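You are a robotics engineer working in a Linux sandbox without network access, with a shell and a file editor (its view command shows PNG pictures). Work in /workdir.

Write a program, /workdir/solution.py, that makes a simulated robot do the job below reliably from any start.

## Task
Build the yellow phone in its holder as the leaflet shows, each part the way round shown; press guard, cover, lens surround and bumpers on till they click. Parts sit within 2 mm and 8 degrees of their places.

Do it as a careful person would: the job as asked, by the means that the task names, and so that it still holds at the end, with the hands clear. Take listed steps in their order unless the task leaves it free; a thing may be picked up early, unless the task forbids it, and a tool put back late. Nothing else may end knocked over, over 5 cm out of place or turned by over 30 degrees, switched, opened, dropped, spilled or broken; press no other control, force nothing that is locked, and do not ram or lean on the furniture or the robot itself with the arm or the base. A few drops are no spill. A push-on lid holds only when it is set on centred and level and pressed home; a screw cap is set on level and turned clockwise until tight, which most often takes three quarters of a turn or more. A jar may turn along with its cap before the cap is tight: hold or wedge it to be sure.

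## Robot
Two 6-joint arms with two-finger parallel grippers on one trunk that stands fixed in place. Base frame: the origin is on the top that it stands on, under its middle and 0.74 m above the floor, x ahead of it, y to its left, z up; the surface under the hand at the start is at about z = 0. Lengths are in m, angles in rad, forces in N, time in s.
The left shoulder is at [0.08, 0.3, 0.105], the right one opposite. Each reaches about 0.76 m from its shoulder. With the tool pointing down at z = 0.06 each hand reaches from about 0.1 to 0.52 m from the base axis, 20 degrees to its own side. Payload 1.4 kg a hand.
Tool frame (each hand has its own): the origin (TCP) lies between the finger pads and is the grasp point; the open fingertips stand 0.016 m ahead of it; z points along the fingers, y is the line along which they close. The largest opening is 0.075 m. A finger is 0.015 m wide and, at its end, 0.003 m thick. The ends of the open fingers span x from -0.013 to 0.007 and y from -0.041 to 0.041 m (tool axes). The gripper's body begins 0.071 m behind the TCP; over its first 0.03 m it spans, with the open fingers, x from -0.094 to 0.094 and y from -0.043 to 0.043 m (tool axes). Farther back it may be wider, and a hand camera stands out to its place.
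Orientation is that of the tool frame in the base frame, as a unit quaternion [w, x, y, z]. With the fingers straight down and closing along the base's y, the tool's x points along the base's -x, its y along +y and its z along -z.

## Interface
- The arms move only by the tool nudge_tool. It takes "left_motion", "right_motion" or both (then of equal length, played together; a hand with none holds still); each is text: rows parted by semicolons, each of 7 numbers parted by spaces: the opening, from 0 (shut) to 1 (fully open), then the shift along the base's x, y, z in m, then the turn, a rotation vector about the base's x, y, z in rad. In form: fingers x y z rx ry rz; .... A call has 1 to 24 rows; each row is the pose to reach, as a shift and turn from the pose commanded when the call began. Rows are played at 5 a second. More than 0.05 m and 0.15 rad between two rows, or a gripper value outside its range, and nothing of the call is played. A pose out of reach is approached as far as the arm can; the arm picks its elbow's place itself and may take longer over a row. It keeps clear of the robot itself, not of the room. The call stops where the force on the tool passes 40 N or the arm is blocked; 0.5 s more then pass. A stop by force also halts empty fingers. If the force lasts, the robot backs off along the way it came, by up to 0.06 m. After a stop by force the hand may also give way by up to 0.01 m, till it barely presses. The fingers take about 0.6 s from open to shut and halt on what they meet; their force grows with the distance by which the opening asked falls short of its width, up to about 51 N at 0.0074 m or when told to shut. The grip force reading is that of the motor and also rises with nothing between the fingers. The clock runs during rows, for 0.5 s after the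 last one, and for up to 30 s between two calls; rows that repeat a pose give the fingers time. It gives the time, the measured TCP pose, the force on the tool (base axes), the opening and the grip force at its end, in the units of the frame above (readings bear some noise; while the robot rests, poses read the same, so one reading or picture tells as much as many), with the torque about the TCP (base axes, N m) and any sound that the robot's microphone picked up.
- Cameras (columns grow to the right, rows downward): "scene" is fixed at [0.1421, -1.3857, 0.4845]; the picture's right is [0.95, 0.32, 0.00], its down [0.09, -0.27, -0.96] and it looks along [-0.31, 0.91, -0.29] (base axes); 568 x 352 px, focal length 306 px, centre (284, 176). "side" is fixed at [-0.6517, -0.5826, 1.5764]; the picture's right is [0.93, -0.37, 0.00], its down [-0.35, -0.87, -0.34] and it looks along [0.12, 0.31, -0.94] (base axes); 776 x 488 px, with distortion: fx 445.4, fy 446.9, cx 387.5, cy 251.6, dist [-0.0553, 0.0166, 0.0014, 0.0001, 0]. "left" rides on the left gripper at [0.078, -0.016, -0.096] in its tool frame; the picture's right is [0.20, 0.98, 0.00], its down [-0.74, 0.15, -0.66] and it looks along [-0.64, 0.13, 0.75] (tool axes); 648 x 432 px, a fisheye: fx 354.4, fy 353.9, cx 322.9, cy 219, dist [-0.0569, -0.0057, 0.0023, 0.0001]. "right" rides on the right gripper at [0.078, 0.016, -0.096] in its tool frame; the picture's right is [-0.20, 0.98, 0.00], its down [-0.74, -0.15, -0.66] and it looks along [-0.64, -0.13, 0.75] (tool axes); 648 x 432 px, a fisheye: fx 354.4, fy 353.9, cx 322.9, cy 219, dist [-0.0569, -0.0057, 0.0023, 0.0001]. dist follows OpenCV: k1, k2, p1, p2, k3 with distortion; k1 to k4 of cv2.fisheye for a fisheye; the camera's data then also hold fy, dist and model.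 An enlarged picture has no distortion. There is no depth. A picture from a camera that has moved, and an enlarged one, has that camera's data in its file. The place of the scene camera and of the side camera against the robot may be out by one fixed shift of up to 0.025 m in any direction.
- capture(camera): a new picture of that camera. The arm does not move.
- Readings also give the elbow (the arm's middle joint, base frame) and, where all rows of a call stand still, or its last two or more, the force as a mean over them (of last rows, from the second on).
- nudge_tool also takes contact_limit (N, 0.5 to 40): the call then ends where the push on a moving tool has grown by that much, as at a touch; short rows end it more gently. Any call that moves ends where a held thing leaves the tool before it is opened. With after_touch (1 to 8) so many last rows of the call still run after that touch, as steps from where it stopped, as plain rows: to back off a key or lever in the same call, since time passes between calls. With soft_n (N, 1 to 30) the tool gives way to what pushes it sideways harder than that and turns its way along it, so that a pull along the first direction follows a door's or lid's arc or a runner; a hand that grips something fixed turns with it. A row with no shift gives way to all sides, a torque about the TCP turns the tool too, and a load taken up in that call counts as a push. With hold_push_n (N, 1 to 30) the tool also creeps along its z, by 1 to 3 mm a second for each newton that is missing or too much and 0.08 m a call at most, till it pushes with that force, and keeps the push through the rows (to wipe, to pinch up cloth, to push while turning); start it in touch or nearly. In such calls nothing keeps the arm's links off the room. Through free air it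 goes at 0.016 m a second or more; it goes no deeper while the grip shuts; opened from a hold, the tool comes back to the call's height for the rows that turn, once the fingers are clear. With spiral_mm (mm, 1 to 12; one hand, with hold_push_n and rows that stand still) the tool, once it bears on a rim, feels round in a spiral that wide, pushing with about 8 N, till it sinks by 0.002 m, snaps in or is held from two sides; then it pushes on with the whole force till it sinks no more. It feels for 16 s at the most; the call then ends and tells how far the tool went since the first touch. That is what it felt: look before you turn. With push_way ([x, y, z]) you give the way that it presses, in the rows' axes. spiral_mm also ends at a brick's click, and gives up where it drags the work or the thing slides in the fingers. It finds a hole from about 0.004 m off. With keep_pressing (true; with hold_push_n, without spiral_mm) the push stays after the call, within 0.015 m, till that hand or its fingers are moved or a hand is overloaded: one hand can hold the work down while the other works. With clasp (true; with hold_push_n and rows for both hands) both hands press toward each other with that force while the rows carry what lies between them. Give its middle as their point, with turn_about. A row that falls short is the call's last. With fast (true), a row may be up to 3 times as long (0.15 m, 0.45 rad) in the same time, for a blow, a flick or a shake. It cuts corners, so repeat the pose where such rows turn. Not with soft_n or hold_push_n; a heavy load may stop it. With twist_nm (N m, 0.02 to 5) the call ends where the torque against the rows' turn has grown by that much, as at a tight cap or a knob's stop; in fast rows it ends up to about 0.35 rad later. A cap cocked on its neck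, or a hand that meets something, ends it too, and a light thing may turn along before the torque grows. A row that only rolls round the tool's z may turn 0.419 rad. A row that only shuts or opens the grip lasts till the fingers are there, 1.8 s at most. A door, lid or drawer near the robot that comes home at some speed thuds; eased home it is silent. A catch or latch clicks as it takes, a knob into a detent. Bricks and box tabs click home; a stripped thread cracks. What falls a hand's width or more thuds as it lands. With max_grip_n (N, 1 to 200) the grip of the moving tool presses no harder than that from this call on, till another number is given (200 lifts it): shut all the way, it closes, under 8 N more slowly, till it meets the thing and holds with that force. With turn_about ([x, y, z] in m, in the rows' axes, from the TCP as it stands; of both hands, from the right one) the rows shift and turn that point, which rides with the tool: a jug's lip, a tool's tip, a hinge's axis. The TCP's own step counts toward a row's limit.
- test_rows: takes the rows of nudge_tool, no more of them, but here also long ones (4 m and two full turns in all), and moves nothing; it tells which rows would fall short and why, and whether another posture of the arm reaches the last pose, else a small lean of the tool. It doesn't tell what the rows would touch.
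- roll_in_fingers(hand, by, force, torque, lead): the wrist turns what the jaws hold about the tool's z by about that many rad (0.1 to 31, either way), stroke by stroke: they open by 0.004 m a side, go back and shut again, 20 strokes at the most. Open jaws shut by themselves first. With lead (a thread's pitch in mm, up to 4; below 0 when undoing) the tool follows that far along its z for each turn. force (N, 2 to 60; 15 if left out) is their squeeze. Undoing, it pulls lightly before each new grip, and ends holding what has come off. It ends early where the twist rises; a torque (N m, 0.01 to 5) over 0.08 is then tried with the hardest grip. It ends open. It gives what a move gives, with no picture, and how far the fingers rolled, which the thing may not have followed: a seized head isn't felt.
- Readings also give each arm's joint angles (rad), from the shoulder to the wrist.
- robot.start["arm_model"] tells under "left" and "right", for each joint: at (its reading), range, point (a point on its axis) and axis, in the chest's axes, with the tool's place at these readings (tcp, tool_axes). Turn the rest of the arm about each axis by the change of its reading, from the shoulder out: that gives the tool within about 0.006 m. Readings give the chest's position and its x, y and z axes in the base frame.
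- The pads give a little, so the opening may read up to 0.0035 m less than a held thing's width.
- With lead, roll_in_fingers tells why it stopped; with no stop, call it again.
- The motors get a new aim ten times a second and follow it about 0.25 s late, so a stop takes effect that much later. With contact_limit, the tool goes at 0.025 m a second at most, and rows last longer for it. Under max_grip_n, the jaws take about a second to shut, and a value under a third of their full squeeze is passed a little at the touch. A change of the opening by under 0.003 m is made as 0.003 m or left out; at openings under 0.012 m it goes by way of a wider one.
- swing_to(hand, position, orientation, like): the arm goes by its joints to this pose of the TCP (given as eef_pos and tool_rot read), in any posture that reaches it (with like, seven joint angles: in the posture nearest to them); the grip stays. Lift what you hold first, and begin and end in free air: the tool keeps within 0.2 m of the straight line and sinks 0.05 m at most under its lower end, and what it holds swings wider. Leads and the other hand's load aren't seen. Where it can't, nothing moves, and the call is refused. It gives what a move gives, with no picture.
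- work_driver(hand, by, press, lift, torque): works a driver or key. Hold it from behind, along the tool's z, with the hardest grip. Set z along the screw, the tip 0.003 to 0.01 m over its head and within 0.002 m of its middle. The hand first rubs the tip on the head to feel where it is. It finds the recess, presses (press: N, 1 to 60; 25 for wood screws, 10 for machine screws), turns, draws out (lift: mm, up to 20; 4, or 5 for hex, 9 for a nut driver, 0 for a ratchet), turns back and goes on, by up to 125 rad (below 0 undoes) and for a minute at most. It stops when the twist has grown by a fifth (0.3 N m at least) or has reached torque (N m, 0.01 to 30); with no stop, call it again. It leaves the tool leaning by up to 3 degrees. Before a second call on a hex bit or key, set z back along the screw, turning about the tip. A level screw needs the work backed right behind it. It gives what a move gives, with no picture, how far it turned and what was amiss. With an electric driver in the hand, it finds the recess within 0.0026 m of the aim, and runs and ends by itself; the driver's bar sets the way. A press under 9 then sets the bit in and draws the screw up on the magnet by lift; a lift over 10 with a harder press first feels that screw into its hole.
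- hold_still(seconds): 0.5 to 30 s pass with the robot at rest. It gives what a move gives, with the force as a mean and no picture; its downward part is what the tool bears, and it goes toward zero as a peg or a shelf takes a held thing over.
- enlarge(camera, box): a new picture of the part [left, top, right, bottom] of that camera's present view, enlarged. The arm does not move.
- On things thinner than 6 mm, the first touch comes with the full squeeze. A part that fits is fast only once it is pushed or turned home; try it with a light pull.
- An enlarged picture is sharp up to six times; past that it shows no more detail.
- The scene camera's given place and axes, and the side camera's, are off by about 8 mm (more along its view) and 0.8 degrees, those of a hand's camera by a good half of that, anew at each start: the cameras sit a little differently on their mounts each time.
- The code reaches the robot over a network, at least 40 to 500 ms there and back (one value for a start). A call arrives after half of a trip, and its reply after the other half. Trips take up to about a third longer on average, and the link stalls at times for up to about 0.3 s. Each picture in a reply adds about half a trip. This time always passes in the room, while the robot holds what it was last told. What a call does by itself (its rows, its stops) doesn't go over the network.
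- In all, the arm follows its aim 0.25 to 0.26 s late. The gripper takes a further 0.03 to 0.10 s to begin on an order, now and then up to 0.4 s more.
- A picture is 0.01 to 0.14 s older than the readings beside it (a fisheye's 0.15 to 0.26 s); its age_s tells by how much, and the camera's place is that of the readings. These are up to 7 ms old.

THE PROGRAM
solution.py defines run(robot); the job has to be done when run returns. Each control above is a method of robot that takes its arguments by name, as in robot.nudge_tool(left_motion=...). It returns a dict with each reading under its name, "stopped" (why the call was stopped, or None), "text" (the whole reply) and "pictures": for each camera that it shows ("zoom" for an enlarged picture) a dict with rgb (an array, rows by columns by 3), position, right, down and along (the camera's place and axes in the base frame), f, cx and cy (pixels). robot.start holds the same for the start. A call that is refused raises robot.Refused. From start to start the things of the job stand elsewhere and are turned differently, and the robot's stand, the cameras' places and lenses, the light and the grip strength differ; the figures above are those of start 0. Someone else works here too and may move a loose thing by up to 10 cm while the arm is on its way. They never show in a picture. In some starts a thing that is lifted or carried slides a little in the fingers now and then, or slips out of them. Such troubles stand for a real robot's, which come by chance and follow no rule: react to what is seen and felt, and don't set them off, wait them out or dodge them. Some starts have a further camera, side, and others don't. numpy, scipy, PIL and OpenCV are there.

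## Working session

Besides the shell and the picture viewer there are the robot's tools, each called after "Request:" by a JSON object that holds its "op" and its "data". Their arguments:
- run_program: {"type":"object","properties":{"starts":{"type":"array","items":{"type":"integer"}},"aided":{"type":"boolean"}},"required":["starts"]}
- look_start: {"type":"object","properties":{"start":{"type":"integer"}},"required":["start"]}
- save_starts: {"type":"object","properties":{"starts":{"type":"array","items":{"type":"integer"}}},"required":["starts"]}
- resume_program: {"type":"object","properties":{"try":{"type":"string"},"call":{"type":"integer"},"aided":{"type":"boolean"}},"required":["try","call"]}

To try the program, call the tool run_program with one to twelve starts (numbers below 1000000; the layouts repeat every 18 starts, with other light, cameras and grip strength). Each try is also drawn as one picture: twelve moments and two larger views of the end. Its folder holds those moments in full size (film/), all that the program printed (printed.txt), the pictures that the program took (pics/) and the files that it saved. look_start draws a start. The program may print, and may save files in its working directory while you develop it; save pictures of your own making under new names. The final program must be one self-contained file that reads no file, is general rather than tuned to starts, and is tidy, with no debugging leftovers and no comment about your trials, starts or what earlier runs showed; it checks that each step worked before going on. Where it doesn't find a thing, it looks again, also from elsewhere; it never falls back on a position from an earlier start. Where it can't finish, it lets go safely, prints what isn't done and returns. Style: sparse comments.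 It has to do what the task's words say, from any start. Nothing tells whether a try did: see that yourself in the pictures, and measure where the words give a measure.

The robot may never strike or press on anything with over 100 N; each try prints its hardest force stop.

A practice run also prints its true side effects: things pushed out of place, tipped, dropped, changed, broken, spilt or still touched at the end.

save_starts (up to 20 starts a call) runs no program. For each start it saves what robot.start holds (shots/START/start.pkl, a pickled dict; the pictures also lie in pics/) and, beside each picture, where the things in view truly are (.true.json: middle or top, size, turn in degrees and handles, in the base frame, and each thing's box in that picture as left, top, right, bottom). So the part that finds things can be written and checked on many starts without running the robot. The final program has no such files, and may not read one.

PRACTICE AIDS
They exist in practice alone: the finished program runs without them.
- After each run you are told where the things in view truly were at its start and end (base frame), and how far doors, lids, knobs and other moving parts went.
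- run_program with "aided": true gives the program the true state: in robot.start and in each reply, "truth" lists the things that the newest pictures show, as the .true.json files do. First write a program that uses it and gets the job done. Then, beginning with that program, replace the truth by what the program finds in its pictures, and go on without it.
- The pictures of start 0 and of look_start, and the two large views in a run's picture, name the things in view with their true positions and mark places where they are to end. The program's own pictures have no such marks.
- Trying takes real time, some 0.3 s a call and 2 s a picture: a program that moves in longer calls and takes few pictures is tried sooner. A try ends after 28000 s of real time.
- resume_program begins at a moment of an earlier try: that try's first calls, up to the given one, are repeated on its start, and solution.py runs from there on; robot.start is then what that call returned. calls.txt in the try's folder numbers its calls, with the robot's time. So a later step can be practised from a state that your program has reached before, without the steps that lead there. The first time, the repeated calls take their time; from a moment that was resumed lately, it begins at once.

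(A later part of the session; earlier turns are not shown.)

```bash
cd /workdir && cat src/i_sight.py
```

```text
# Per colour: log brightness against the mat's, log red / green, log blue / green; then their spreads.
TINTS = np.array([
    (-0.05, -0.72, 0.34, 0.35, 0.07, 0.05), (-0.85, -0.06, 0.05, 0.22, 0.07, 0.08), (-0.45, -0.07, 0.05, 0.2, 0.05, 0.05),
    (0.27, -0.05, 0.02, 0.25, 0.05, 0.045), (0.12, 0.04, -0.12, 0.35, 0.035, 0.035), (0.0, -0.03, 0.01, 0.17, 0.05, 0.045),
    (0.47, -0.02, -0.01, 0.18, 0.04, 0.04), (-0.28, 0.82, -0.03, 0.22, 0.15, 0.12), (-0.1, 0.52, -0.95, 0.25, 0.09, 0.24),
    (-0.2, 0.36, -0.68, 0.25, 0.08, 0.2), (-0.12, 0.19, -0.8, 0.25, 0.06, 0.16), (-0.52, -0.92, -0.42, 0.25, 0.17, 0.1),
    (-0.43, -0.48, 0.64, 0.25, 0.1, 0.1)])
BLUE_MAT = 0
ALL_COLOURS = range(len(TINTS))


def tint_density(tint, colour, side):
    """The log density of a colour; side faces are darker, and bluer above the mat."""
    mean, spread = TINTS[colour, :3], np.diag(TINTS[colour, 3:] ** 2)
    if side:
        bounce = np.array([-0.06, -0.19, 0.14])
        mean, spread = mean + bounce - 0.42 * X, 1.3 * spread + np.outer(bounce, bounce)
    root = np.linalg.cholesky(inv(spread)).T
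    far = cv2.transform(tint, np.c_[root, -root @ mean])
    return np.float32(np.log(np.linalg.det(root))) - 4.5 * np.log1p(cv2.transform(far * far, np.ones((1, 3)) / 6))


def measure_tint(view, balance):
    """Brightness and colour of each pixel, freed from the light; the mat in view updates the balance."""
    rgb = view.smooth(0.7)
    small = rgb[4::8, 4::8]
    r, g, b = np.moveaxis(small, -1, 0) + 1
    mat = (g > 1.6 * r) & (b > 1.12 * g) & (b < 1.7 * g) & (g > 40) & (b < 250)
    if mat.sum() > 300:
        balance.append(np.median(small[mat] / g[mat, None], 0))
    gains = ((0.455, 1, 1.43) / np.median(balance, 0)).astype(np.float32)
    r, g, b = np.moveaxis(small * gains, -1, 0) + 1
    table = (abs(r / g - 1.04) < 0.05) & (abs(b / g - 0.88) < 0.05)
    weight = (mat | table).astype(np.float32) + 1e-6
    light = np.log(g / np.where(table, 1.19, 1)).astype(np.float32)
    overall = (light * weight).sum() / weight.sum()
    near = [cv2.GaussianBlur(a, (0, 0), 7) for a in (weight * (light - overall), weight)]
    light = cv2.resize(overall + near[0] / (near[1] + 0.05), rgb.shape[1::-1])
    logs = np.log(rgb * gains * (120 / np.exp(light))[..., None] + 8) - np.float32(np.log(128))
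    return np.minimum(cv2.transform(logs, np.array([[1 / 3] * 3, [1, -1, 0], [0, -1, 1]])), np.float32([0.6, 9, 9]))


def fit_part(view, kind, T, doubt, reaches, others=(), prior=None):
    def edges(T):
        points, tangents, outward, rim, _ = kind.shape.visible_edges(T, view.eye, others)
        return points, tangents, outward, np.where(rim, 1, 0.5), lambda inner, _, outer: norm(
            (inner - outer) * np.sqrt(200 / (inner + outer + 20).mean(-1, keepdims=True)))

    return Fit(view, edges, T, doubt, reaches, prior)


def attitudes(kind, leaning):
    """The orientations to try for a part."""
    if leaning:
        k = np.arange(120) + 0.5
        tips = np.arccos(1 - k / 60)[:, None] * np.c_[np.cos(2.4 * k), np.sin(2.4 * k), 0 * k]
        spins = np.arange(0, 360 / (kind.symmetry or 360), 15) * DEG
        return (turn(tips)[:, None] @ turn(Z * spins[:, None])).reshape(-1, 3, 3)
    sides = [(0 * X, kind.symmetry or 360), (np.pi * X, kind.symmetry or 360)]
    if kind.chunky:
        sides += [(np.pi / 2 * axis, 1) for axis in (X, Y)[:1 + (kind.symmetry == 2)]]
    step = 10 if kind.radius < 20 else 5
    return np.array([turn(Z * yaw * DEG) @ turn(tip) for tip, n in sides for yaw in np.arange(0, 360 / n, step)])


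class Sight:
    """Looks for parts in a view, against what is known to be there already."""

    def __init__(self, view, arm, bench, without=()):
        self.view, self.arm, self.bench, self.without = view, arm, bench, without
        self.relief = bench.relief(*without)
        self.hand = arm.hand_solids(view.T @ inv(arm.mount(arm.errors)))
        self.known = np.zeros(view.rgb.shape[:2], np.uint16)
        for points, colours, alone in bench.scenery(without):
            self.mark(points, colours, alone)
        for points in arm.hand_hulls(view.T @ inv(arm.mount(arm.errors))):
            self.mark(points, ALL_COLOURS)
        tint = measure_tint(view, arm.balance)
        self.density = np.empty((2, len(TINTS), *self.known.shape), np.float16)
        for side, colour in np.ndindex(self.density.shape[:2]):
            self.density[side, colour] = tint_density(tint, colour, side)
        # Metal may glint.
        self.density[0, SILVER] = np.maximum(self.density[0, SILVER], self.density[0, [PALE, WHITE]].max(0) - 1)
        self.weigh()

    def mark(self, points, colours, alone=False):
        """Notes the colours that a known thing brings into the picture."""
        points = points[unit(points - self.view.eye) @ self.view.T[:3, 2] > 0.1]
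        if len(points) > 2:
            mask = np.zeros(self.known.shape, np.uint8)
            cv2.fillConvexPoly(mask, cv2.convexHull(self.view.project(points).astype(np.int32)), 1)
            mask = (mask if alone else cv2.dilate(mask, np.ones((7, 7), np.uint8))) > 0
            self.known[mask] = sum(1 << c for c in set(colours)) | self.known[mask] * (not alone)

    def weigh(self):
        ground = np.maximum(self.density[0, [BLUE_MAT, TABLE]].astype(np.float32).max(0), 0.5)
        for c in ALL_COLOURS:
            ground = np.where(self.known & (1 << c), np.maximum(ground, self.density[:, c].astype(np.float32).max(0)), ground)
        self.evidence = np.empty_like(self.density)
        for side, colour in np.ndindex(self.density.shape[:2]):
            self.evidence[side, colour] = np.clip((self.density[side, colour] - ground) / 3, -1, 1)
        self.evidence[:, :, self.known == sum(1 << c for c in ALL_COLOURS)] = 0
        # Metal that does not face up mirrors whatever is near.
        self.evidence[1, [SILVER, GOLD]] = np.maximum(self.evidence[0, [SILVER, GOLD]], -0.15)
        self.evidence[..., [0, -1], :] = self.evidence[..., [0, -1]] = 0

    def agree(self, colours, up, uv, table=None):
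        """The evidence for colours at pixels."""
        h, w = self.known.shape
        u, v = np.clip(uv[..., 0] + 0.5, 0, w - 1).astype(int), np.clip(uv[..., 1] + 0.5, 0, h - 1).astype(int)
        return (self.evidence if table is None else table).ravel()[(((up < 0.8) * len(TINTS) + colours) * h + v) * w + u]

    def clues(self, kind, middle, size):
        """Points whose surroundings show the colours of a part."""
        axes = [np.arange(-s / 2, s / 2, 1.5) for s in size]
        points = np.stack(np.meshgrid(*axes, [0], indexing='ij'), -1)[:, :, 0] + (*middle[:2], MAT_TOP + 4)
        best = self.evidence[:, kind.colours].astype(np.float32).max((0, 1))
        found = np.maximum(sample(cv2.blur(best, (3, 3)), self.view.project(points)), 0) * self.view.sees(points)
        mean = cv2.GaussianBlur(found.astype(np.float32), (0, 0), kind.radius / 3.3)
        peak = (mean == cv2.dilate(mean, np.ones((int(kind.radius) // 2 * 2 + 1,) * 2))) & (mean > 0.12)
        alone = mean - cv2.GaussianBlur(mean, (0, 0), kind.radius / 1.2)
        peak &= (alone > 0.05) & self.bench.open_to_view(points)
        return points[peak][np.argsort(-alone[peak])]

    def rests(self, kind, point, R):
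        """The poses on the ray through a point in which a part, turned by R, rests on something."""
        under = -((kind.hull - kind.middle) @ R[2]).min()
        levels = np.arange(32, -1, -0.25)
        ray = (point - self.view.eye) / (point - self.view.eye)[2]
        ground = self.relief.at(point + ray * (levels + under - point[2])[:, None])
        levels = set(ground[abs(ground - levels) < 0.2])
        if MAT_TOP in levels and not kind.chunky and R[2, 2] > 0.99:
            levels.add(STAND)
        if np.float32(PARTITION) in levels:
            levels.add(FLOOR)
        return [pose(point + ray * (z + under - point[2]) - R @ kind.middle, R) for z in levels]

    def colour_scores(self, kind, faces, R, point, steps, offsets=0):
        """How much of the picture a part explains, for each step from the point and each orientation."""
        normals = faces[:, 3:6] @ np.swapaxes(R, 1, 2)
        weight = faces[:, 6] * np.maximum(normals @ unit(self.view.eye - point), 0)
        shown = np.argsort(-weight, 1)[:, :len(faces) * 6 // 10]
        uv = self.view.project((faces[shown, :3] - kind.middle) @ np.swapaxes(R, 1, 2) + point + offsets)
        weight, up = np.take_along_axis(weight, shown, 1), np.take_along_axis(normals[..., 2], shown, 1)
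        shifts = self.view.project(point + steps) - self.view.project(point)
        return np.array([(weight * self.agree(faces[shown, 7].astype(int), up, uv + s)).sum(1) for s in shifts])

    def lattice(self, n, spread):
        return np.stack(np.mgrid[-n:n + 1, -n:n + 1], -1).reshape(-1, 2) * spread / n @ self.view.T[:3, :2].T

    def guesses(self, kind, point, spread, R, axes, most):
        """The distinct poses near a point that fit the colours best, refined by turns about the axes."""
        steps = self.lattice(4 if len(R) < 400 else 3, spread)
        scores = self.colour_scores(kind, kind.sparse, R, point, steps)
        least = max(0.6 * scores.max(), 0.03 * np.prod(kind.size[:2]))
        while scores.max() > least and (most := most - 1) >= 0:
            k, m = np.unravel_index(scores.argmax(), scores.shape)
            scores[:, (R * R[m]).sum((1, 2)) > 2.6] = 0
            middle, best = point + steps[k], R[m]
            for size in (1, 0.6, 0.35):
                turns = turn(np.vstack([0 * Z, axes, -axes]) * size * 9 * DEG / max(kind.radius / 15, 1)) @ best
                fine = self.lattice(1, size * spread / 6)
                near = self.colour_scores(kind, kind.shape.faces, turns, middle, fine)
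                k, m = np.unravel_index(near.argmax(), near.shape)
                middle, best = middle + fine[k], turns[m]
            yield middle, best

    def judge(self, kind, T, doubt, reaches, prior=None):
        """A part fitted to the edges, with how much of the picture it explains and how well."""
        others = self.hand + self.bench.solids(T[:3, 3], 25 + kind.radius, *self.without)
        fit = fit_part(self.view, kind, T, doubt, reaches, others, prior)
        part = Part(kind, fit.T)
        part.covariance = fit.covariance
        points, area, colours, up = kind.shape.visible_faces(fit.T, self.view.eye, others)
        uv = self.view.project(points)
        area = area * self.view.inside(uv)
        colour = area @ self.agree(colours, up, uv)
        part.share, part.support = colour / (area.sum() + 0.2 * np.prod(kind.size[:2])), fit.support
        own = np.max([self.agree(c, up, uv, self.density) for c in kind.colours], 0)
        misplaced = (area * (up > 0.8)) @ np.minimum(own - self.agree(colours, up, uv, self.density), 2)
        part.worth = colour - 0.8 * misplaced + 2.5 * fit.count * kind.step * (2 * fit.support - 0.6)
        if not part.flat and np.ptp(self.relief.at(apply(fit.T, 1.2 * kind.hull))) < 1:
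            part.worth -= 0.3 * abs(part.worth)  # Nothing is known there that it could lean on.
        if part.middle[0] > MAT.at[0] + MAT.half[0] + 5 and part.bottom > MAT_TOP:
            part.worth = part.support = 0  # Only a drawing in the leaflet.
        return part

    def facing(self, part):
        return unit(self.view.eye - part.middle) @ part.T[:3, 2]

    def closed_end_shows(self, bumper):
        """The closed end of a bumper is of one even colour; the other has the hole."""
        T = self.laid(BUMPER, bumper.T if self.facing(bumper) > 0 else BUMPER.twins(bumper.T)[0]).T
        angles = np.arange(0, 360, 15)[:, None] * DEG
        rings = np.hstack([np.cos(angles), np.sin(angles), 0 * angles]) * np.array([1, 1.9, 2.8])[:, None, None]
        red = sample(self.view.smooth(0.7), self.view.project(apply(T, rings + BUMPER.size[2] * Z)))[..., 0]
        trace('  even %.2f facing %.2f' % (np.percentile(red, 12) / np.percentile(red, 85), self.facing(bumper)))  #DBG
        return np.percentile(red, 12) > 0.76 * np.percentile(red, 85)

    def laid(self, kind, T):
        doubt = doubt_in(pose(), (1.5, 1.5, 0.2), (0.2, 0.2, 5))
        return self.judge(kind, T, doubt, kind.step * np.array([2, 1.2, 0.7, 0.4]))

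    def lying(self, kind, point, spread, most=3):
        """The best fits of a part that lies flat near a point."""
        return [self.laid(kind, T) for middle, R in self.guesses(kind, point, spread, attitudes(kind, False), Z[None], most)
                for T in self.rests(kind, middle, R)]

    def follow(self, part, spread, doubt, axis=Z):
        """A part found again near its pose; it may have turned a little about the axis."""
        kind = part.kind
        turns = turn(axis * np.arange(-2, 3)[:, None] * 8 * DEG / max(kind.radius / 15, 1)) @ part.T[:3, :3]
        starts = [part.T] + [pose(middle - R @ kind.middle, R)
                             for middle, R in self.guesses(kind, part.middle, spread, turns, axis[None], 1)]
        reaches = kind.step * np.array([2, 1.2, 0.7, 0.4])
        return by_worth(self.judge(kind, T, doubt, reaches, part.T) for T in starts)[0]

    def propped(self, kind, T):
        """A free fit, moved along the line of sight till the part touches what is under it."""
        T = self.judge(kind, T, doubt_in(pose(), (2, 2, 2), (10, 10, 10)), kind.step * np.array([2.5, 1.6, 1])).T
        ray = unit(apply(T, kind.middle) - self.view.eye)
        poses = shifted(T, np.arange(-25, 25, 0.25)[:, None] * ray)
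        T = poses[np.argmax(self.relief.lift(poses, kind.shape.faces[:, :3]) > 0.4)]
        return self.judge(kind, T, doubt_in(pose(), (1, 1, 0.3), (5, 5, 5)), (1, 0.7, 0.4))

    def tipped(self, kind, middle, R, height):
        """The middle and orientation in which a part rests on uneven ground, on the same line of sight."""
        under = kind.shape.faces[kind.shape.faces[:, 3:6] @ R[2] < 0.5, :3] - kind.middle
        ray = (middle - self.view.eye) / (middle - self.view.eye)[2]
        middle = middle + ray * (height - middle[2])
        for size in (10, 7, 3, 1):
            turns = turn(np.mgrid[-3:4, -3:4, :1].reshape(3, -1).T * size * DEG) @ R
            lifts = self.relief.lift(pose(middle, turns), under)
            middle, R = middle + ray * lifts.min(), turns[lifts.argmin()]
        return middle, R

    def tumbled(self, kind, point, spread, most):
        """Fits of a part that has come to lie askew on other things near a point."""
        found = []
        for middle, flat in self.guesses(kind, point, spread, attitudes(kind, False), Z[None], most):
            rests = [self.tipped(kind, middle, flat, height) for height in (30, 14)]
            for middle, R in rests[:1 + (norm(rests[0][0] - rests[1][0]) > 2)]:
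                if abs(R[2]).max() < 0.9997:
                    turns = turn(Z * np.arange(-2, 3)[:, None] * 8 * DEG / max(kind.radius / 25, 1)) @ R
                    middle, R = next(self.guesses(kind, middle, spread / 2, turns, np.eye(3), 1), (middle, R))
                    found.append(self.propped(kind, pose(middle - R @ kind.middle, R)))
        return found

    def leaning(self, kind, point, most):
        """Fits of a part that stands on the table near a point and leans on the mat's edge."""
        edge = max(MAT.planes()[:-2], key=lambda plane: plane @ np.r_[point, 1])
        out, away = edge[:3], edge @ np.r_[point, 1]
        if not (kind.chunky and -15 < away < 25):
            return []
        R = attitudes(kind, True)
        body = (kind.shape.edges[::2, :3] - kind.middle) @ np.swapaxes(R, 1, 2)
        across, low = body @ out, body[..., 2].min(1, keepdims=True)
        offsets = -np.where(body[..., 2] < low + MAT_TOP, across, 0).min(1, keepdims=True) * out - (low + MAT_TOP) * Z
        stable = np.where(body[..., 2] < low + 1, across, -9).max(1) > 1
        R, offsets = R[stable], offsets[stable]
        start = np.r_[(point - away * out)[:2], MAT_TOP]
        steps = np.arange(-12, 12.1, 1.2)[:, None] * np.cross(Z, out)
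        scores = self.colour_scores(kind, kind.sparse, R, start, steps, offsets[:, None])
        starts = pose(start + steps[scores.argmax(0)] + offsets - R @ kind.middle, R)[np.argsort(-scores.max(0))]
        doubt = doubt_in(pose(), (1.5, 1.5, 0.5), (8, 8, 8))
        return by_worth(self.judge(kind, T, doubt, kind.step * np.array([3, 2, 1.2, 0.7, 0.4]))
                        for T in starts[:most * (scores.max() > 0.04 * np.prod(kind.size[:2]))])

    def with_twins(self, parts):
        parts = by_worth(parts)
        return by_worth(parts + [self.laid(part.kind, T) for part in parts[:2] for T in part.kind.twins(part.T)])

    def examine(self, kinds, last):
        """Fits of these kinds of part where one was last, best first; leaning ones too if none lies clearly flat."""
        point, spread = last.middle, 4 + last.kind.radius / 8
        found = [self.laid(last.kind, place) for place in last.kind.places if norm(place[:3, 3] - point) < 20]
        found = self.with_twins(found + [part for kind in kinds for part in self.lying(kind, point, spread, 5)])
        if not found or found[0].support < 0.8:
            found += [part for part in sift(self, [last.kind], point, (50, 50)) if part.sure]
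            found = by_worth(found)
        if not found or found[0].support < 0.8:
            starts = [(part.kind, part.T) for part in found[:2]] + [
                (last.kind, shifted(last.T, step)) for step in self.lattice(1, 3)] + [
                (kind, pose(middle - R @ kind.middle, R)) for kind in kinds if kind.chunky
                for middle, R in self.guesses(kind, point, spread, attitudes(kind, True), np.eye(3), 10)]
            found += [self.propped(*start) for start in starts]
            found += [part for kind in kinds for part in self.leaning(kind, point, 40)[:3]]
            found += self.tumbled(last.kind, point, spread, 6)
        return [part for part in self.with_twins(found)
                if not any(known.kind is part.kind and overlap(part, known) for known in self.bench.parts)]


def agreed(sights, parts):
    """The fits that all the sights together bear out best, each as the last sight shows it."""
    for part in parts:
        doubt = doubt_in(pose(), (1.5, 1.5, 0.2), (0.2, 0.2, 4)) if part.flat else doubt_in(pose(), (1.5, 1.5, 0.7), [4] * 3)
        fits = [part]
        for sight in sights:
            fits.append(sight.judge(part.kind, fits[-1].T, doubt, part.kind.step * np.array([3, 2, 1.2, 0.7, 0.4])))
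            if not part.flat:
                doubt = fits[-1].covariance + doubt_in(pose(), (0.7, 0.7, 0.5), [1] * 3)
        fits[-1].worth = np.mean([fit.worth for fit in fits[1:]])
        fits[-1].support = np.mean([fit.support for fit in fits[1:]])
        yield fits[-1]


def plain(part, sights):
    """Whether the sights leave no doubt how the part lies."""
    usual = part.T[2, 2] > 0.5 or len(sights) > 1
    return part.flat and part.sure and part.support > (0.65 if usual else 0.8) and (
        part.kind is not BUMPER or max(abs(sight.facing(part)) for sight in sights) > 0.35)


def by_worth(parts):
    """The parts, best first; one that lies in an unusual way has to be clearly better."""
    return sorted(parts, key=lambda part: -part.worth * (0.85 if not part.flat else 1 if part.T[2, 2] > 0.9 else 0.93))


def find_leaflet(views):
    """The pose of the leaflet's foot, where the paper begins behind the mat, or None."""
    steps, count = 0, 0
    for view in views:
        colours, points, seen = view.from_above((225, 0, LEAFLET_FOOT), (110, 640), 1.0)
        light = np.log(colours[..., 0] + 10)
        seen = seen[4:] & seen[:-4] & (norm(points[4:] - view.eye) < 400)
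        steps += np.clip(light[4:] - light[:-4], -0.1, 0.3) * (colours[:-4, :, 2] < 1.15 * colours[:-4, :, 0]) * seen
        count += seen
    steps = (steps - 0.1 * count) / np.maximum(count, 1)
    best = 20, None
    for slope in np.arange(-0.1, 0.1, 0.004):
        rows = np.arange(len(steps))[:, None] + (slope * points[0, :, 1]).round().astype(int)
        sums = np.take_along_axis(steps, np.clip(rows, 0, len(steps) - 1), 0).cumsum(1)
        score = sums[:, 420:] - sums[:, :-420]
        score[np.argmax(score.max(1) > 0.6 * score.max()) + 3:] = 0
        i, j = np.unravel_index(score.argmax(), score.shape)
        if score[i, j] > best[0]:
            foot = pose((points[i + 2, 0, 0], 0, 0), turn(-Z * slope))
            best = score[i, j], foot @ pose(Y * points[0, j + 210, 1])
    return best[1]


def overlap(a, b):
    """Whether two found parts claim the same room."""
    def inside(p, q):
        return (abs(apply(inv(p.T), q.middle) - p.kind.middle) < p.kind.middle + p.kind.size * (0.5, 0.5, 0) + 4).all()
    return inside(a, b) or inside(b, a)


def sift(sight, kinds, middle, size, leaning=False):
    """All fits of these kinds of part that a view suggests."""
    found = []
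    for kind in kinds:
        for point in sight.clues(kind, middle, size)[:6 if kind.radius < 15 else 2]:
            found += sight.lying(kind, point, 3 + kind.radius / 4)
            if leaning:
                found += sight.leaning(kind, point, 20)[:1] + sight.tumbled(kind, point, 3 + kind.radius / 4, 4)
    return [part for part in found if part.share > 0.1 and part.support > 0.25]
```

```bash
cd /workdir && cat src/j_plan.py
```

```text
TILTS = np.array([0, 8, -8, 16, -16, 24, -24, 30, -32, 34, -39, -45]) * DEG
EASY = 9.0


class Move:
    """A way to take a part to a goal. The hold is the part's pose in the tool's axes."""

    def __init__(self, arm, part, hold, width, opening, goal, cost):
        self.arm, self.part, self.hold, self.goal, self.cost = arm, part, hold, goal, cost
        self.width, self.opening, self.final = width, opening, False

    @property
    def outline(self):
        return apply(self.hold, self.part.kind.hull)

    def drop(self, relief):
        """How far over the goal the part must be let go for the fingers to have room."""
        return max(relief.lift(self.goal @ inv(self.hold), hand_points(self.width, self.width + 2.5, 0.3)), 0)

    def clear(self, relief):
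        """The height over the goal at which neither part nor hand would touch, were they somewhat off."""
        points = np.vstack([apply(self.hold, self.part.kind.shape.edges[:, :3]), hand_points(self.width, self.width, 0)])
        return relief.lift(shifted(self.goal @ inv(self.hold), 3 * np.array([X, Y, -X, -Y])), points).max()


def closing_ways(part):
    """The lines along which the fingers can close on a part, with its width along each."""
    R, size = part.T[:3, :3], part.kind.size
    if part.kind.symmetry:
        return [(s * R[:, i], size[i]) for i in (0, 1) for s in (1, -1) if abs(R[2, i]) < 0.65 and size[i] < 66]
    if abs(R[2, 2]) > 0.97:
        return [(R @ turn(Z * a) @ X, size[0]) for a in np.arange(0, 360, 15) * DEG]
    return [(s * unit(np.cross(Z, R[:, 2])), size[0]) for s in (1, -1)]


def pad_area(part, tools):
    """The area in which a pad meets the part, and its middle's distance from the part's."""
    pad = np.stack(np.meshgrid(np.linspace(-5, 5, 11), 0, -np.arange(0.1, 9, 0.2)), -1).reshape(-1, 3)
    half = np.r_[part.kind.body.half, part.kind.body.z[1] / 2]
    holds = inv(part.T @ pose(half[2] * Z)) @ tools
    points = pad @ np.swapaxes(holds[:, :3, :3], 1, 2) + holds[:, None, :3, 3]
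    on = (abs(points) < half).all(-1)
    if not part.kind.symmetry:
        on &= norm(points[..., :2]) < 1.5
    # The very end of a pad holds poorly.
    on = on * np.clip(-pad[:, 2] - 0.5, 0.1, 1)
    count = on.sum(1)
    return count * (0.2 if part.kind.symmetry else 0.5), norm(
        (points * on[..., None]).sum(1) / np.maximum(count, 1)[:, None] * (1, 1, 0.3))


def grasp_families(part, relief):
    """For each closing line and tilt, the tool poses that hold the part and touch nothing else."""
    kind = part.kind
    body = apply(part.T, kind.body.hull())
    middle, height = body.mean(0), kind.body.z[1]
    for way, width in closing_ways(part):
        down = unit(way[2] * way - Z)
        side = np.cross(way, down)
        top, span = ((middle - body) @ down).max(), ((body - middle) @ side).max()
        openings = np.minimum(width + np.array([10, 6, 3.5]), OPEN)
        rooms = [hand_points(width, opening, margin) for opening, margin in zip(openings, (1.5, 1, 0.3))]
        for tilt in TILTS:
            depths = [d - 5.6 * abs(np.sin(tilt)) for d in (0.75, 1.4, 1.9, 2.4, 3.0, 3.8, 4.6, 5.6, 6.8, 8, 10)
                      if d < 2 * top + 1.5 + 3 * abs(tilt)]
            offsets = (0, 15, -15, 30, -30) if span > 50 else np.array([0, 2, -2, 4, -4, 6.5, -6.5]) + 4 * tilt
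            spots = np.array([middle + side * u + down * (d - top) for u in offsets for d in depths])
            tools = pose(spots, turn(way * tilt) @ np.c_[side, way, down])
            area, lever = pad_area(part, tools)
            free = np.array([relief.lift(tools, room) < -min(0.6, height / 5) for room in rooms])
            choice = free.argmax(0)
            cost = 25 / (area + 1) + 1.2 * lever / (span + 3) + 4 * tilt ** 2 + np.array([0, 0.5, 2])[choice]
            good = free.any(0) & (area > (8 if height > 2 else 1))
            if good.any():
                yield tools[good], width, openings[choice[good]], cost[good]


def reach_cost(arm, tools, opening):
    margin = np.minimum(arm.ease(tools, opening), arm.ease(shifted(tools, 30 * Z), opening) + 0.02)
    return np.where(margin > 0.02, np.interp(margin, (0.02, 0.05, 0.25), (4, 1, 0)), np.inf)


def transfers(arms, part, goals, extra, relief, slack):
    """The best move to each goal that can be reached, cheapest first. Drops over slack count against it."""
    families = list(grasp_families(part, relief))
    if not families or not len(goals):
        return []
    carries = goals @ inv(part.T)
    firsts = np.array([family[0][0] for family in families])
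    lasts = carries @ firsts[:, None]
    reach = np.full((len(arms),) + lasts.shape[:2], np.inf)
    opening = max(family[2].max() for family in families)
    for cost, arm in zip(reach, arms):
        first = reach_cost(arm, firsts, opening)
        rows, columns = np.nonzero(np.isfinite(first)[:, None] & (lasts[..., 2, 2] < -0.68))
        if len(rows):
            cost[rows, columns] = first[rows] + reach_cost(arm, lasts[rows, columns], opening)
    bounds = reach.min(0) + np.array([family[3].min() for family in families])[:, None] + extra
    moves = {}
    for i, k in zip(*np.unravel_index(np.argsort(bounds, None)[:400], bounds.shape)):
        if bounds[i, k] < (moves[k].cost if k in moves else np.inf):
            tools, width, openings, costs = families[i]
            drop = np.maximum(relief.lift(carries[k] @ tools, hand_points(width, width + 2.5, 0.3)), 0)
            total = bounds[i, k] - costs.min() + costs + 0.1 * drop + 0.8 * np.maximum(drop - slack, 0)
            j = total.argmin()
            if drop[j] < slack + 7 and (k not in moves or total[j] < moves[k].cost):
                moves[k] = Move(arms[reach[:, i, k].argmin()], part, inv(tools[j]) @ part.T, width, openings[j],
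                                goals[k], total[j])
    return sorted(moves.values(), key=lambda move: move.cost)


def free_spots(arms, kind, relief):
    """Roomy points of the mat: one handy for each arm and one for both."""
    points = np.stack(np.mgrid[-170:190:2, -270:270:2, :1], -1)[:, :, 0] + MAT_TOP * Z
    room = 2 * cv2.distanceTransform((relief.at(points) == MAT_TOP).astype(np.uint8), cv2.DIST_L2, 5)
    room -= min(kind.radius, 45)
    awkward = [abs(norm(points - arm.shoulder) - 330) + 0.3 * norm(points) for arm in arms]
    costs = [cost + 4 * np.maximum(30 - room, 0) + 1000 * (room < 8) for cost in awkward + [np.max(awkward, 0)]]
    return np.unique([points.reshape(-1, 3)[cost.argmin()] for cost in costs], axis=0)


def resting_poses(part, up, spots, leans):
    """Poses on the mat in which the part's own direction `up` is on top, or nearly so."""
    now = part.T[2, :3]
    for lean in leans:
        top = turn(unit(np.cross(up, now)) * min(lean, np.arccos(np.clip(up @ now, -1, 1)))) @ up
        R = Rotation.align_vectors([Z], [top])[0].as_matrix()
        R = turn(Z * np.arange(0, 360, 30)[:, None] * DEG) @ R
        for spot in spots:
            centres = spot - (part.kind.hull - part.kind.middle).dot(top).min() * Z
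            for T in pose(centres - R @ part.kind.middle, R):
                yield T, lean


def sides_of(part):
    """The directions of the part that can be on top when it rests, from upright to upside down."""
    now = part.T[2, :3]
    across = [X, -X, Y, -Y] if part.kind.symmetry or abs(now[2]) > 0.97 else [unit(now * (1, 1, 0))]
    return [[Z], across if part.kind.chunky else [], [-Z]]


class Planner:
    """Chooses the next move for a part: to its place, or first onto the mat to turn it or take it anew."""

    def __init__(self, arms, bench, part, place):
        self.arms, self.place, self.relief = arms, place, bench.relief(part)
        self.spots = free_spots(arms, part.kind, self.relief)

    def staging(self, part, ups, leans):
        options = [option for up in ups if up @ part.T[2, :3] > -0.3
                   for option in resting_poses(part, up, self.spots, leans)]
        goals = np.array([T for T, _ in options]).reshape(-1, 4, 4)
        yaws = np.arctan2(goals[:, 1, 0], goals[:, 0, 0]) * (part.kind.symmetry or 0)
        tall = goals[:, 2, :3].dot(part.kind.size * (1, 1, 0)) ** 2 / part.kind.radius ** 2
        extra = np.array([4 * lean for _, lean in options]) + tall - (goals[:, 2, 2] > 0.9) * (np.cos(yaws) - 1) / 2
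        clear = np.all([self.relief.lift(shifted(goals, 4 * way), part.kind.shape.faces[:, :3]) < 0.5
                        for way in (X, Y, -X, -Y)], 0)
        return transfers(self.arms, part, goals[clear], extra[clear], self.relief, 0)

    def progress(self, part):
        """The moves that bring a part to its place or nearer to upright."""
        rank = np.digitize(-part.T[2, 2], (-0.7, 0.7))
        if tilt_of(part.T) > 6 * DEG:
            for ups in sides_of(part)[:rank + (not part.flat)]:
                moves = [move for move in self.staging(part, ups, (0, 6 * DEG, 13 * DEG)) if move.cost < 2 * EASY]
                if moves:
                    return moves
            return []
        moves = transfers(self.arms, part, part.kind.alike(self.place), 0, self.relief, part.kind.mouth - 1)
        for move in moves:
            move.final = True
        return moves

    def plan(self, part):
        moves = self.progress(part)
        if moves and moves[0].final and moves[0].cost < EASY:
            return moves[0]
        options = [move for move in moves if not move.final][:8]
        if not options:
            sides = sum(sides_of(part), [])
            options = self.staging(part, [max(sides, key=lambda up: up @ part.T[2, :3])], (0,))[:12]
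        limit = moves[0].cost - 2 if moves and moves[0].final else 1.5 * EASY
        for move in options:
            up = max(sum(sides_of(Part(part.kind, move.goal)), []), key=lambda up: up @ move.goal[2, :3])
            level = Rotation.align_vectors([Z], [move.goal[:3, :3] @ up])[0].as_matrix()
            rest = Part(part.kind, pose(move.goal[:3, 3], level @ move.goal[:3, :3]))
            rest.T[2, 3] += MAT_TOP - rest.bottom
            if any(onward.cost < limit for onward in self.progress(rest)):
                return move
        return next(iter(moves + options), None)

    def shoves(self, arm, part, length=45):
        """Ways to push a part that cannot be taken to where it can, best first: the tool's two poses and the opening."""
        found = []
        for way in turn(Z * np.arange(0, 360, 22.5)[:, None] * DEG) @ X:
            path = shifted(part.T, np.arange(3, length + 9, 3)[:, None] * way)
            lifts = self.relief.lift(path, part.kind.shape.faces[:, :3])
            options = []
            for tools, opening in strokes(part, way, length, self.relief) if lifts.max() < 0.7 else []:
                q, margins = arm.joints_for(tools)
                room = arm.chain.room(q, opening).min()
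                if margins.min() > 0.05 and room > -10:
                    options.append((8 * (1 + tools[0, 2, 2]) - min(room, 20) / 3, tools, opening))
            if options:
                onward = self.plan(Part(part.kind, shifted(part.T, length * way + lifts[-1] * Z)))
                found += [(cost + (onward.cost if onward else 25) - lifts[-1], *rest) for cost, *rest in options]
        return [option[1:] for option in sorted(found, key=lambda option: option[0])]


def strokes(part, way, length, relief):
    """First and last poses in which the hind one of the open fingers pushes a part along the ground."""
    hull, side = apply(part.T, part.kind.hull), np.cross(way, Z)
    for opening, sign, tilt in product((OPEN, np.ptp(hull @ way) + 8), (1, -1), TILTS):
        R = turn(way * sign * tilt) @ np.c_[-sign * side, sign * way, -Z]
        spot = way * ((hull @ way).min() - 3 + opening / 2) + side * (part.middle @ side)
        tools = pose(spot + np.arange(-2, length + 2, 2)[:, None] * way - R[:, 0] * np.sign(-R[2, 0].round(2)) * 2, R)
        level = relief.lift(tools, hand_points(opening - 2, opening, 1)).max()
        if opening <= OPEN and level - 5.6 * abs(R[2, 0]) < min(hull[:, 2].min() + 3, hull[:, 2].max()):
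            yield shifted(tools[[1, -1]], (level - 1) * Z), opening


def pressing_pose(arm, part, relief, beside):
    """The cost, tool pose and opening with which the fingertips bear on the part's top and on nothing beside it."""
    # The surround is a ring: a fingertip goes aslant across each of its long sides.
    opening = 21.0 * (part.kind is SURROUND)
    way = part.middle - arm.shoulder
    leans = np.arange(-4, 5)[:, None] * 8 * DEG
    if opening:
        R = (turn(Z * np.array([48, 132, 228, 312])[:, None] * DEG) @ DOWN @ turn(leans * Y)[:, None]).reshape(-1, 3, 3)
    else:
        rolls = turn(Z * np.arange(0, 360, 15)[:, None] * DEG) @ DOWN
        R = (turn(leans * unit(np.cross(Z, way)))[:, None] @ rolls).reshape(-1, 3, 3)
    R = R[np.isfinite(reach_cost(arm, pose(part.middle, R), opening))]
    if not len(R):
        return np.inf, None, opening
    shifts = np.stack(np.mgrid[-2:3, -2:3, :1], -1).reshape(-1, 3) * 1.2 * (not opening)
    # A leaning fingertip touches with its lowest corner, which is to come down near the middle.
    low = R[:, :, 0] * np.clip(-R[:, 2, :1] * 30, -5, 5)
    tools = pose(part.middle + shifts[:, None] - low, R).reshape(-1, 4, 4)
    tools = shifted(tools, relief.lift(tools, hand_points(opening - 0.6, opening, 0))[:, None] * Z)
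    room = np.array([beside.lift(tools, hand_points(opening - 0.6, opening, margin)) < -0.3 for margin in (0.3, 1, 2, 3)])
    cost = (reach_cost(arm, tools, opening) + 6 * (1 + tools[:, 2, 2]) ** 0.5 + 0.4 * np.repeat(norm(shifts), len(R))
            + np.where(arm.parked, 1.3, 0.4 * norm(gap(tools, arm.tool)[:, 3:])) - room.sum(0) - 5 * room[0])
    return cost.min(), tools[cost.argmin()], opening
```

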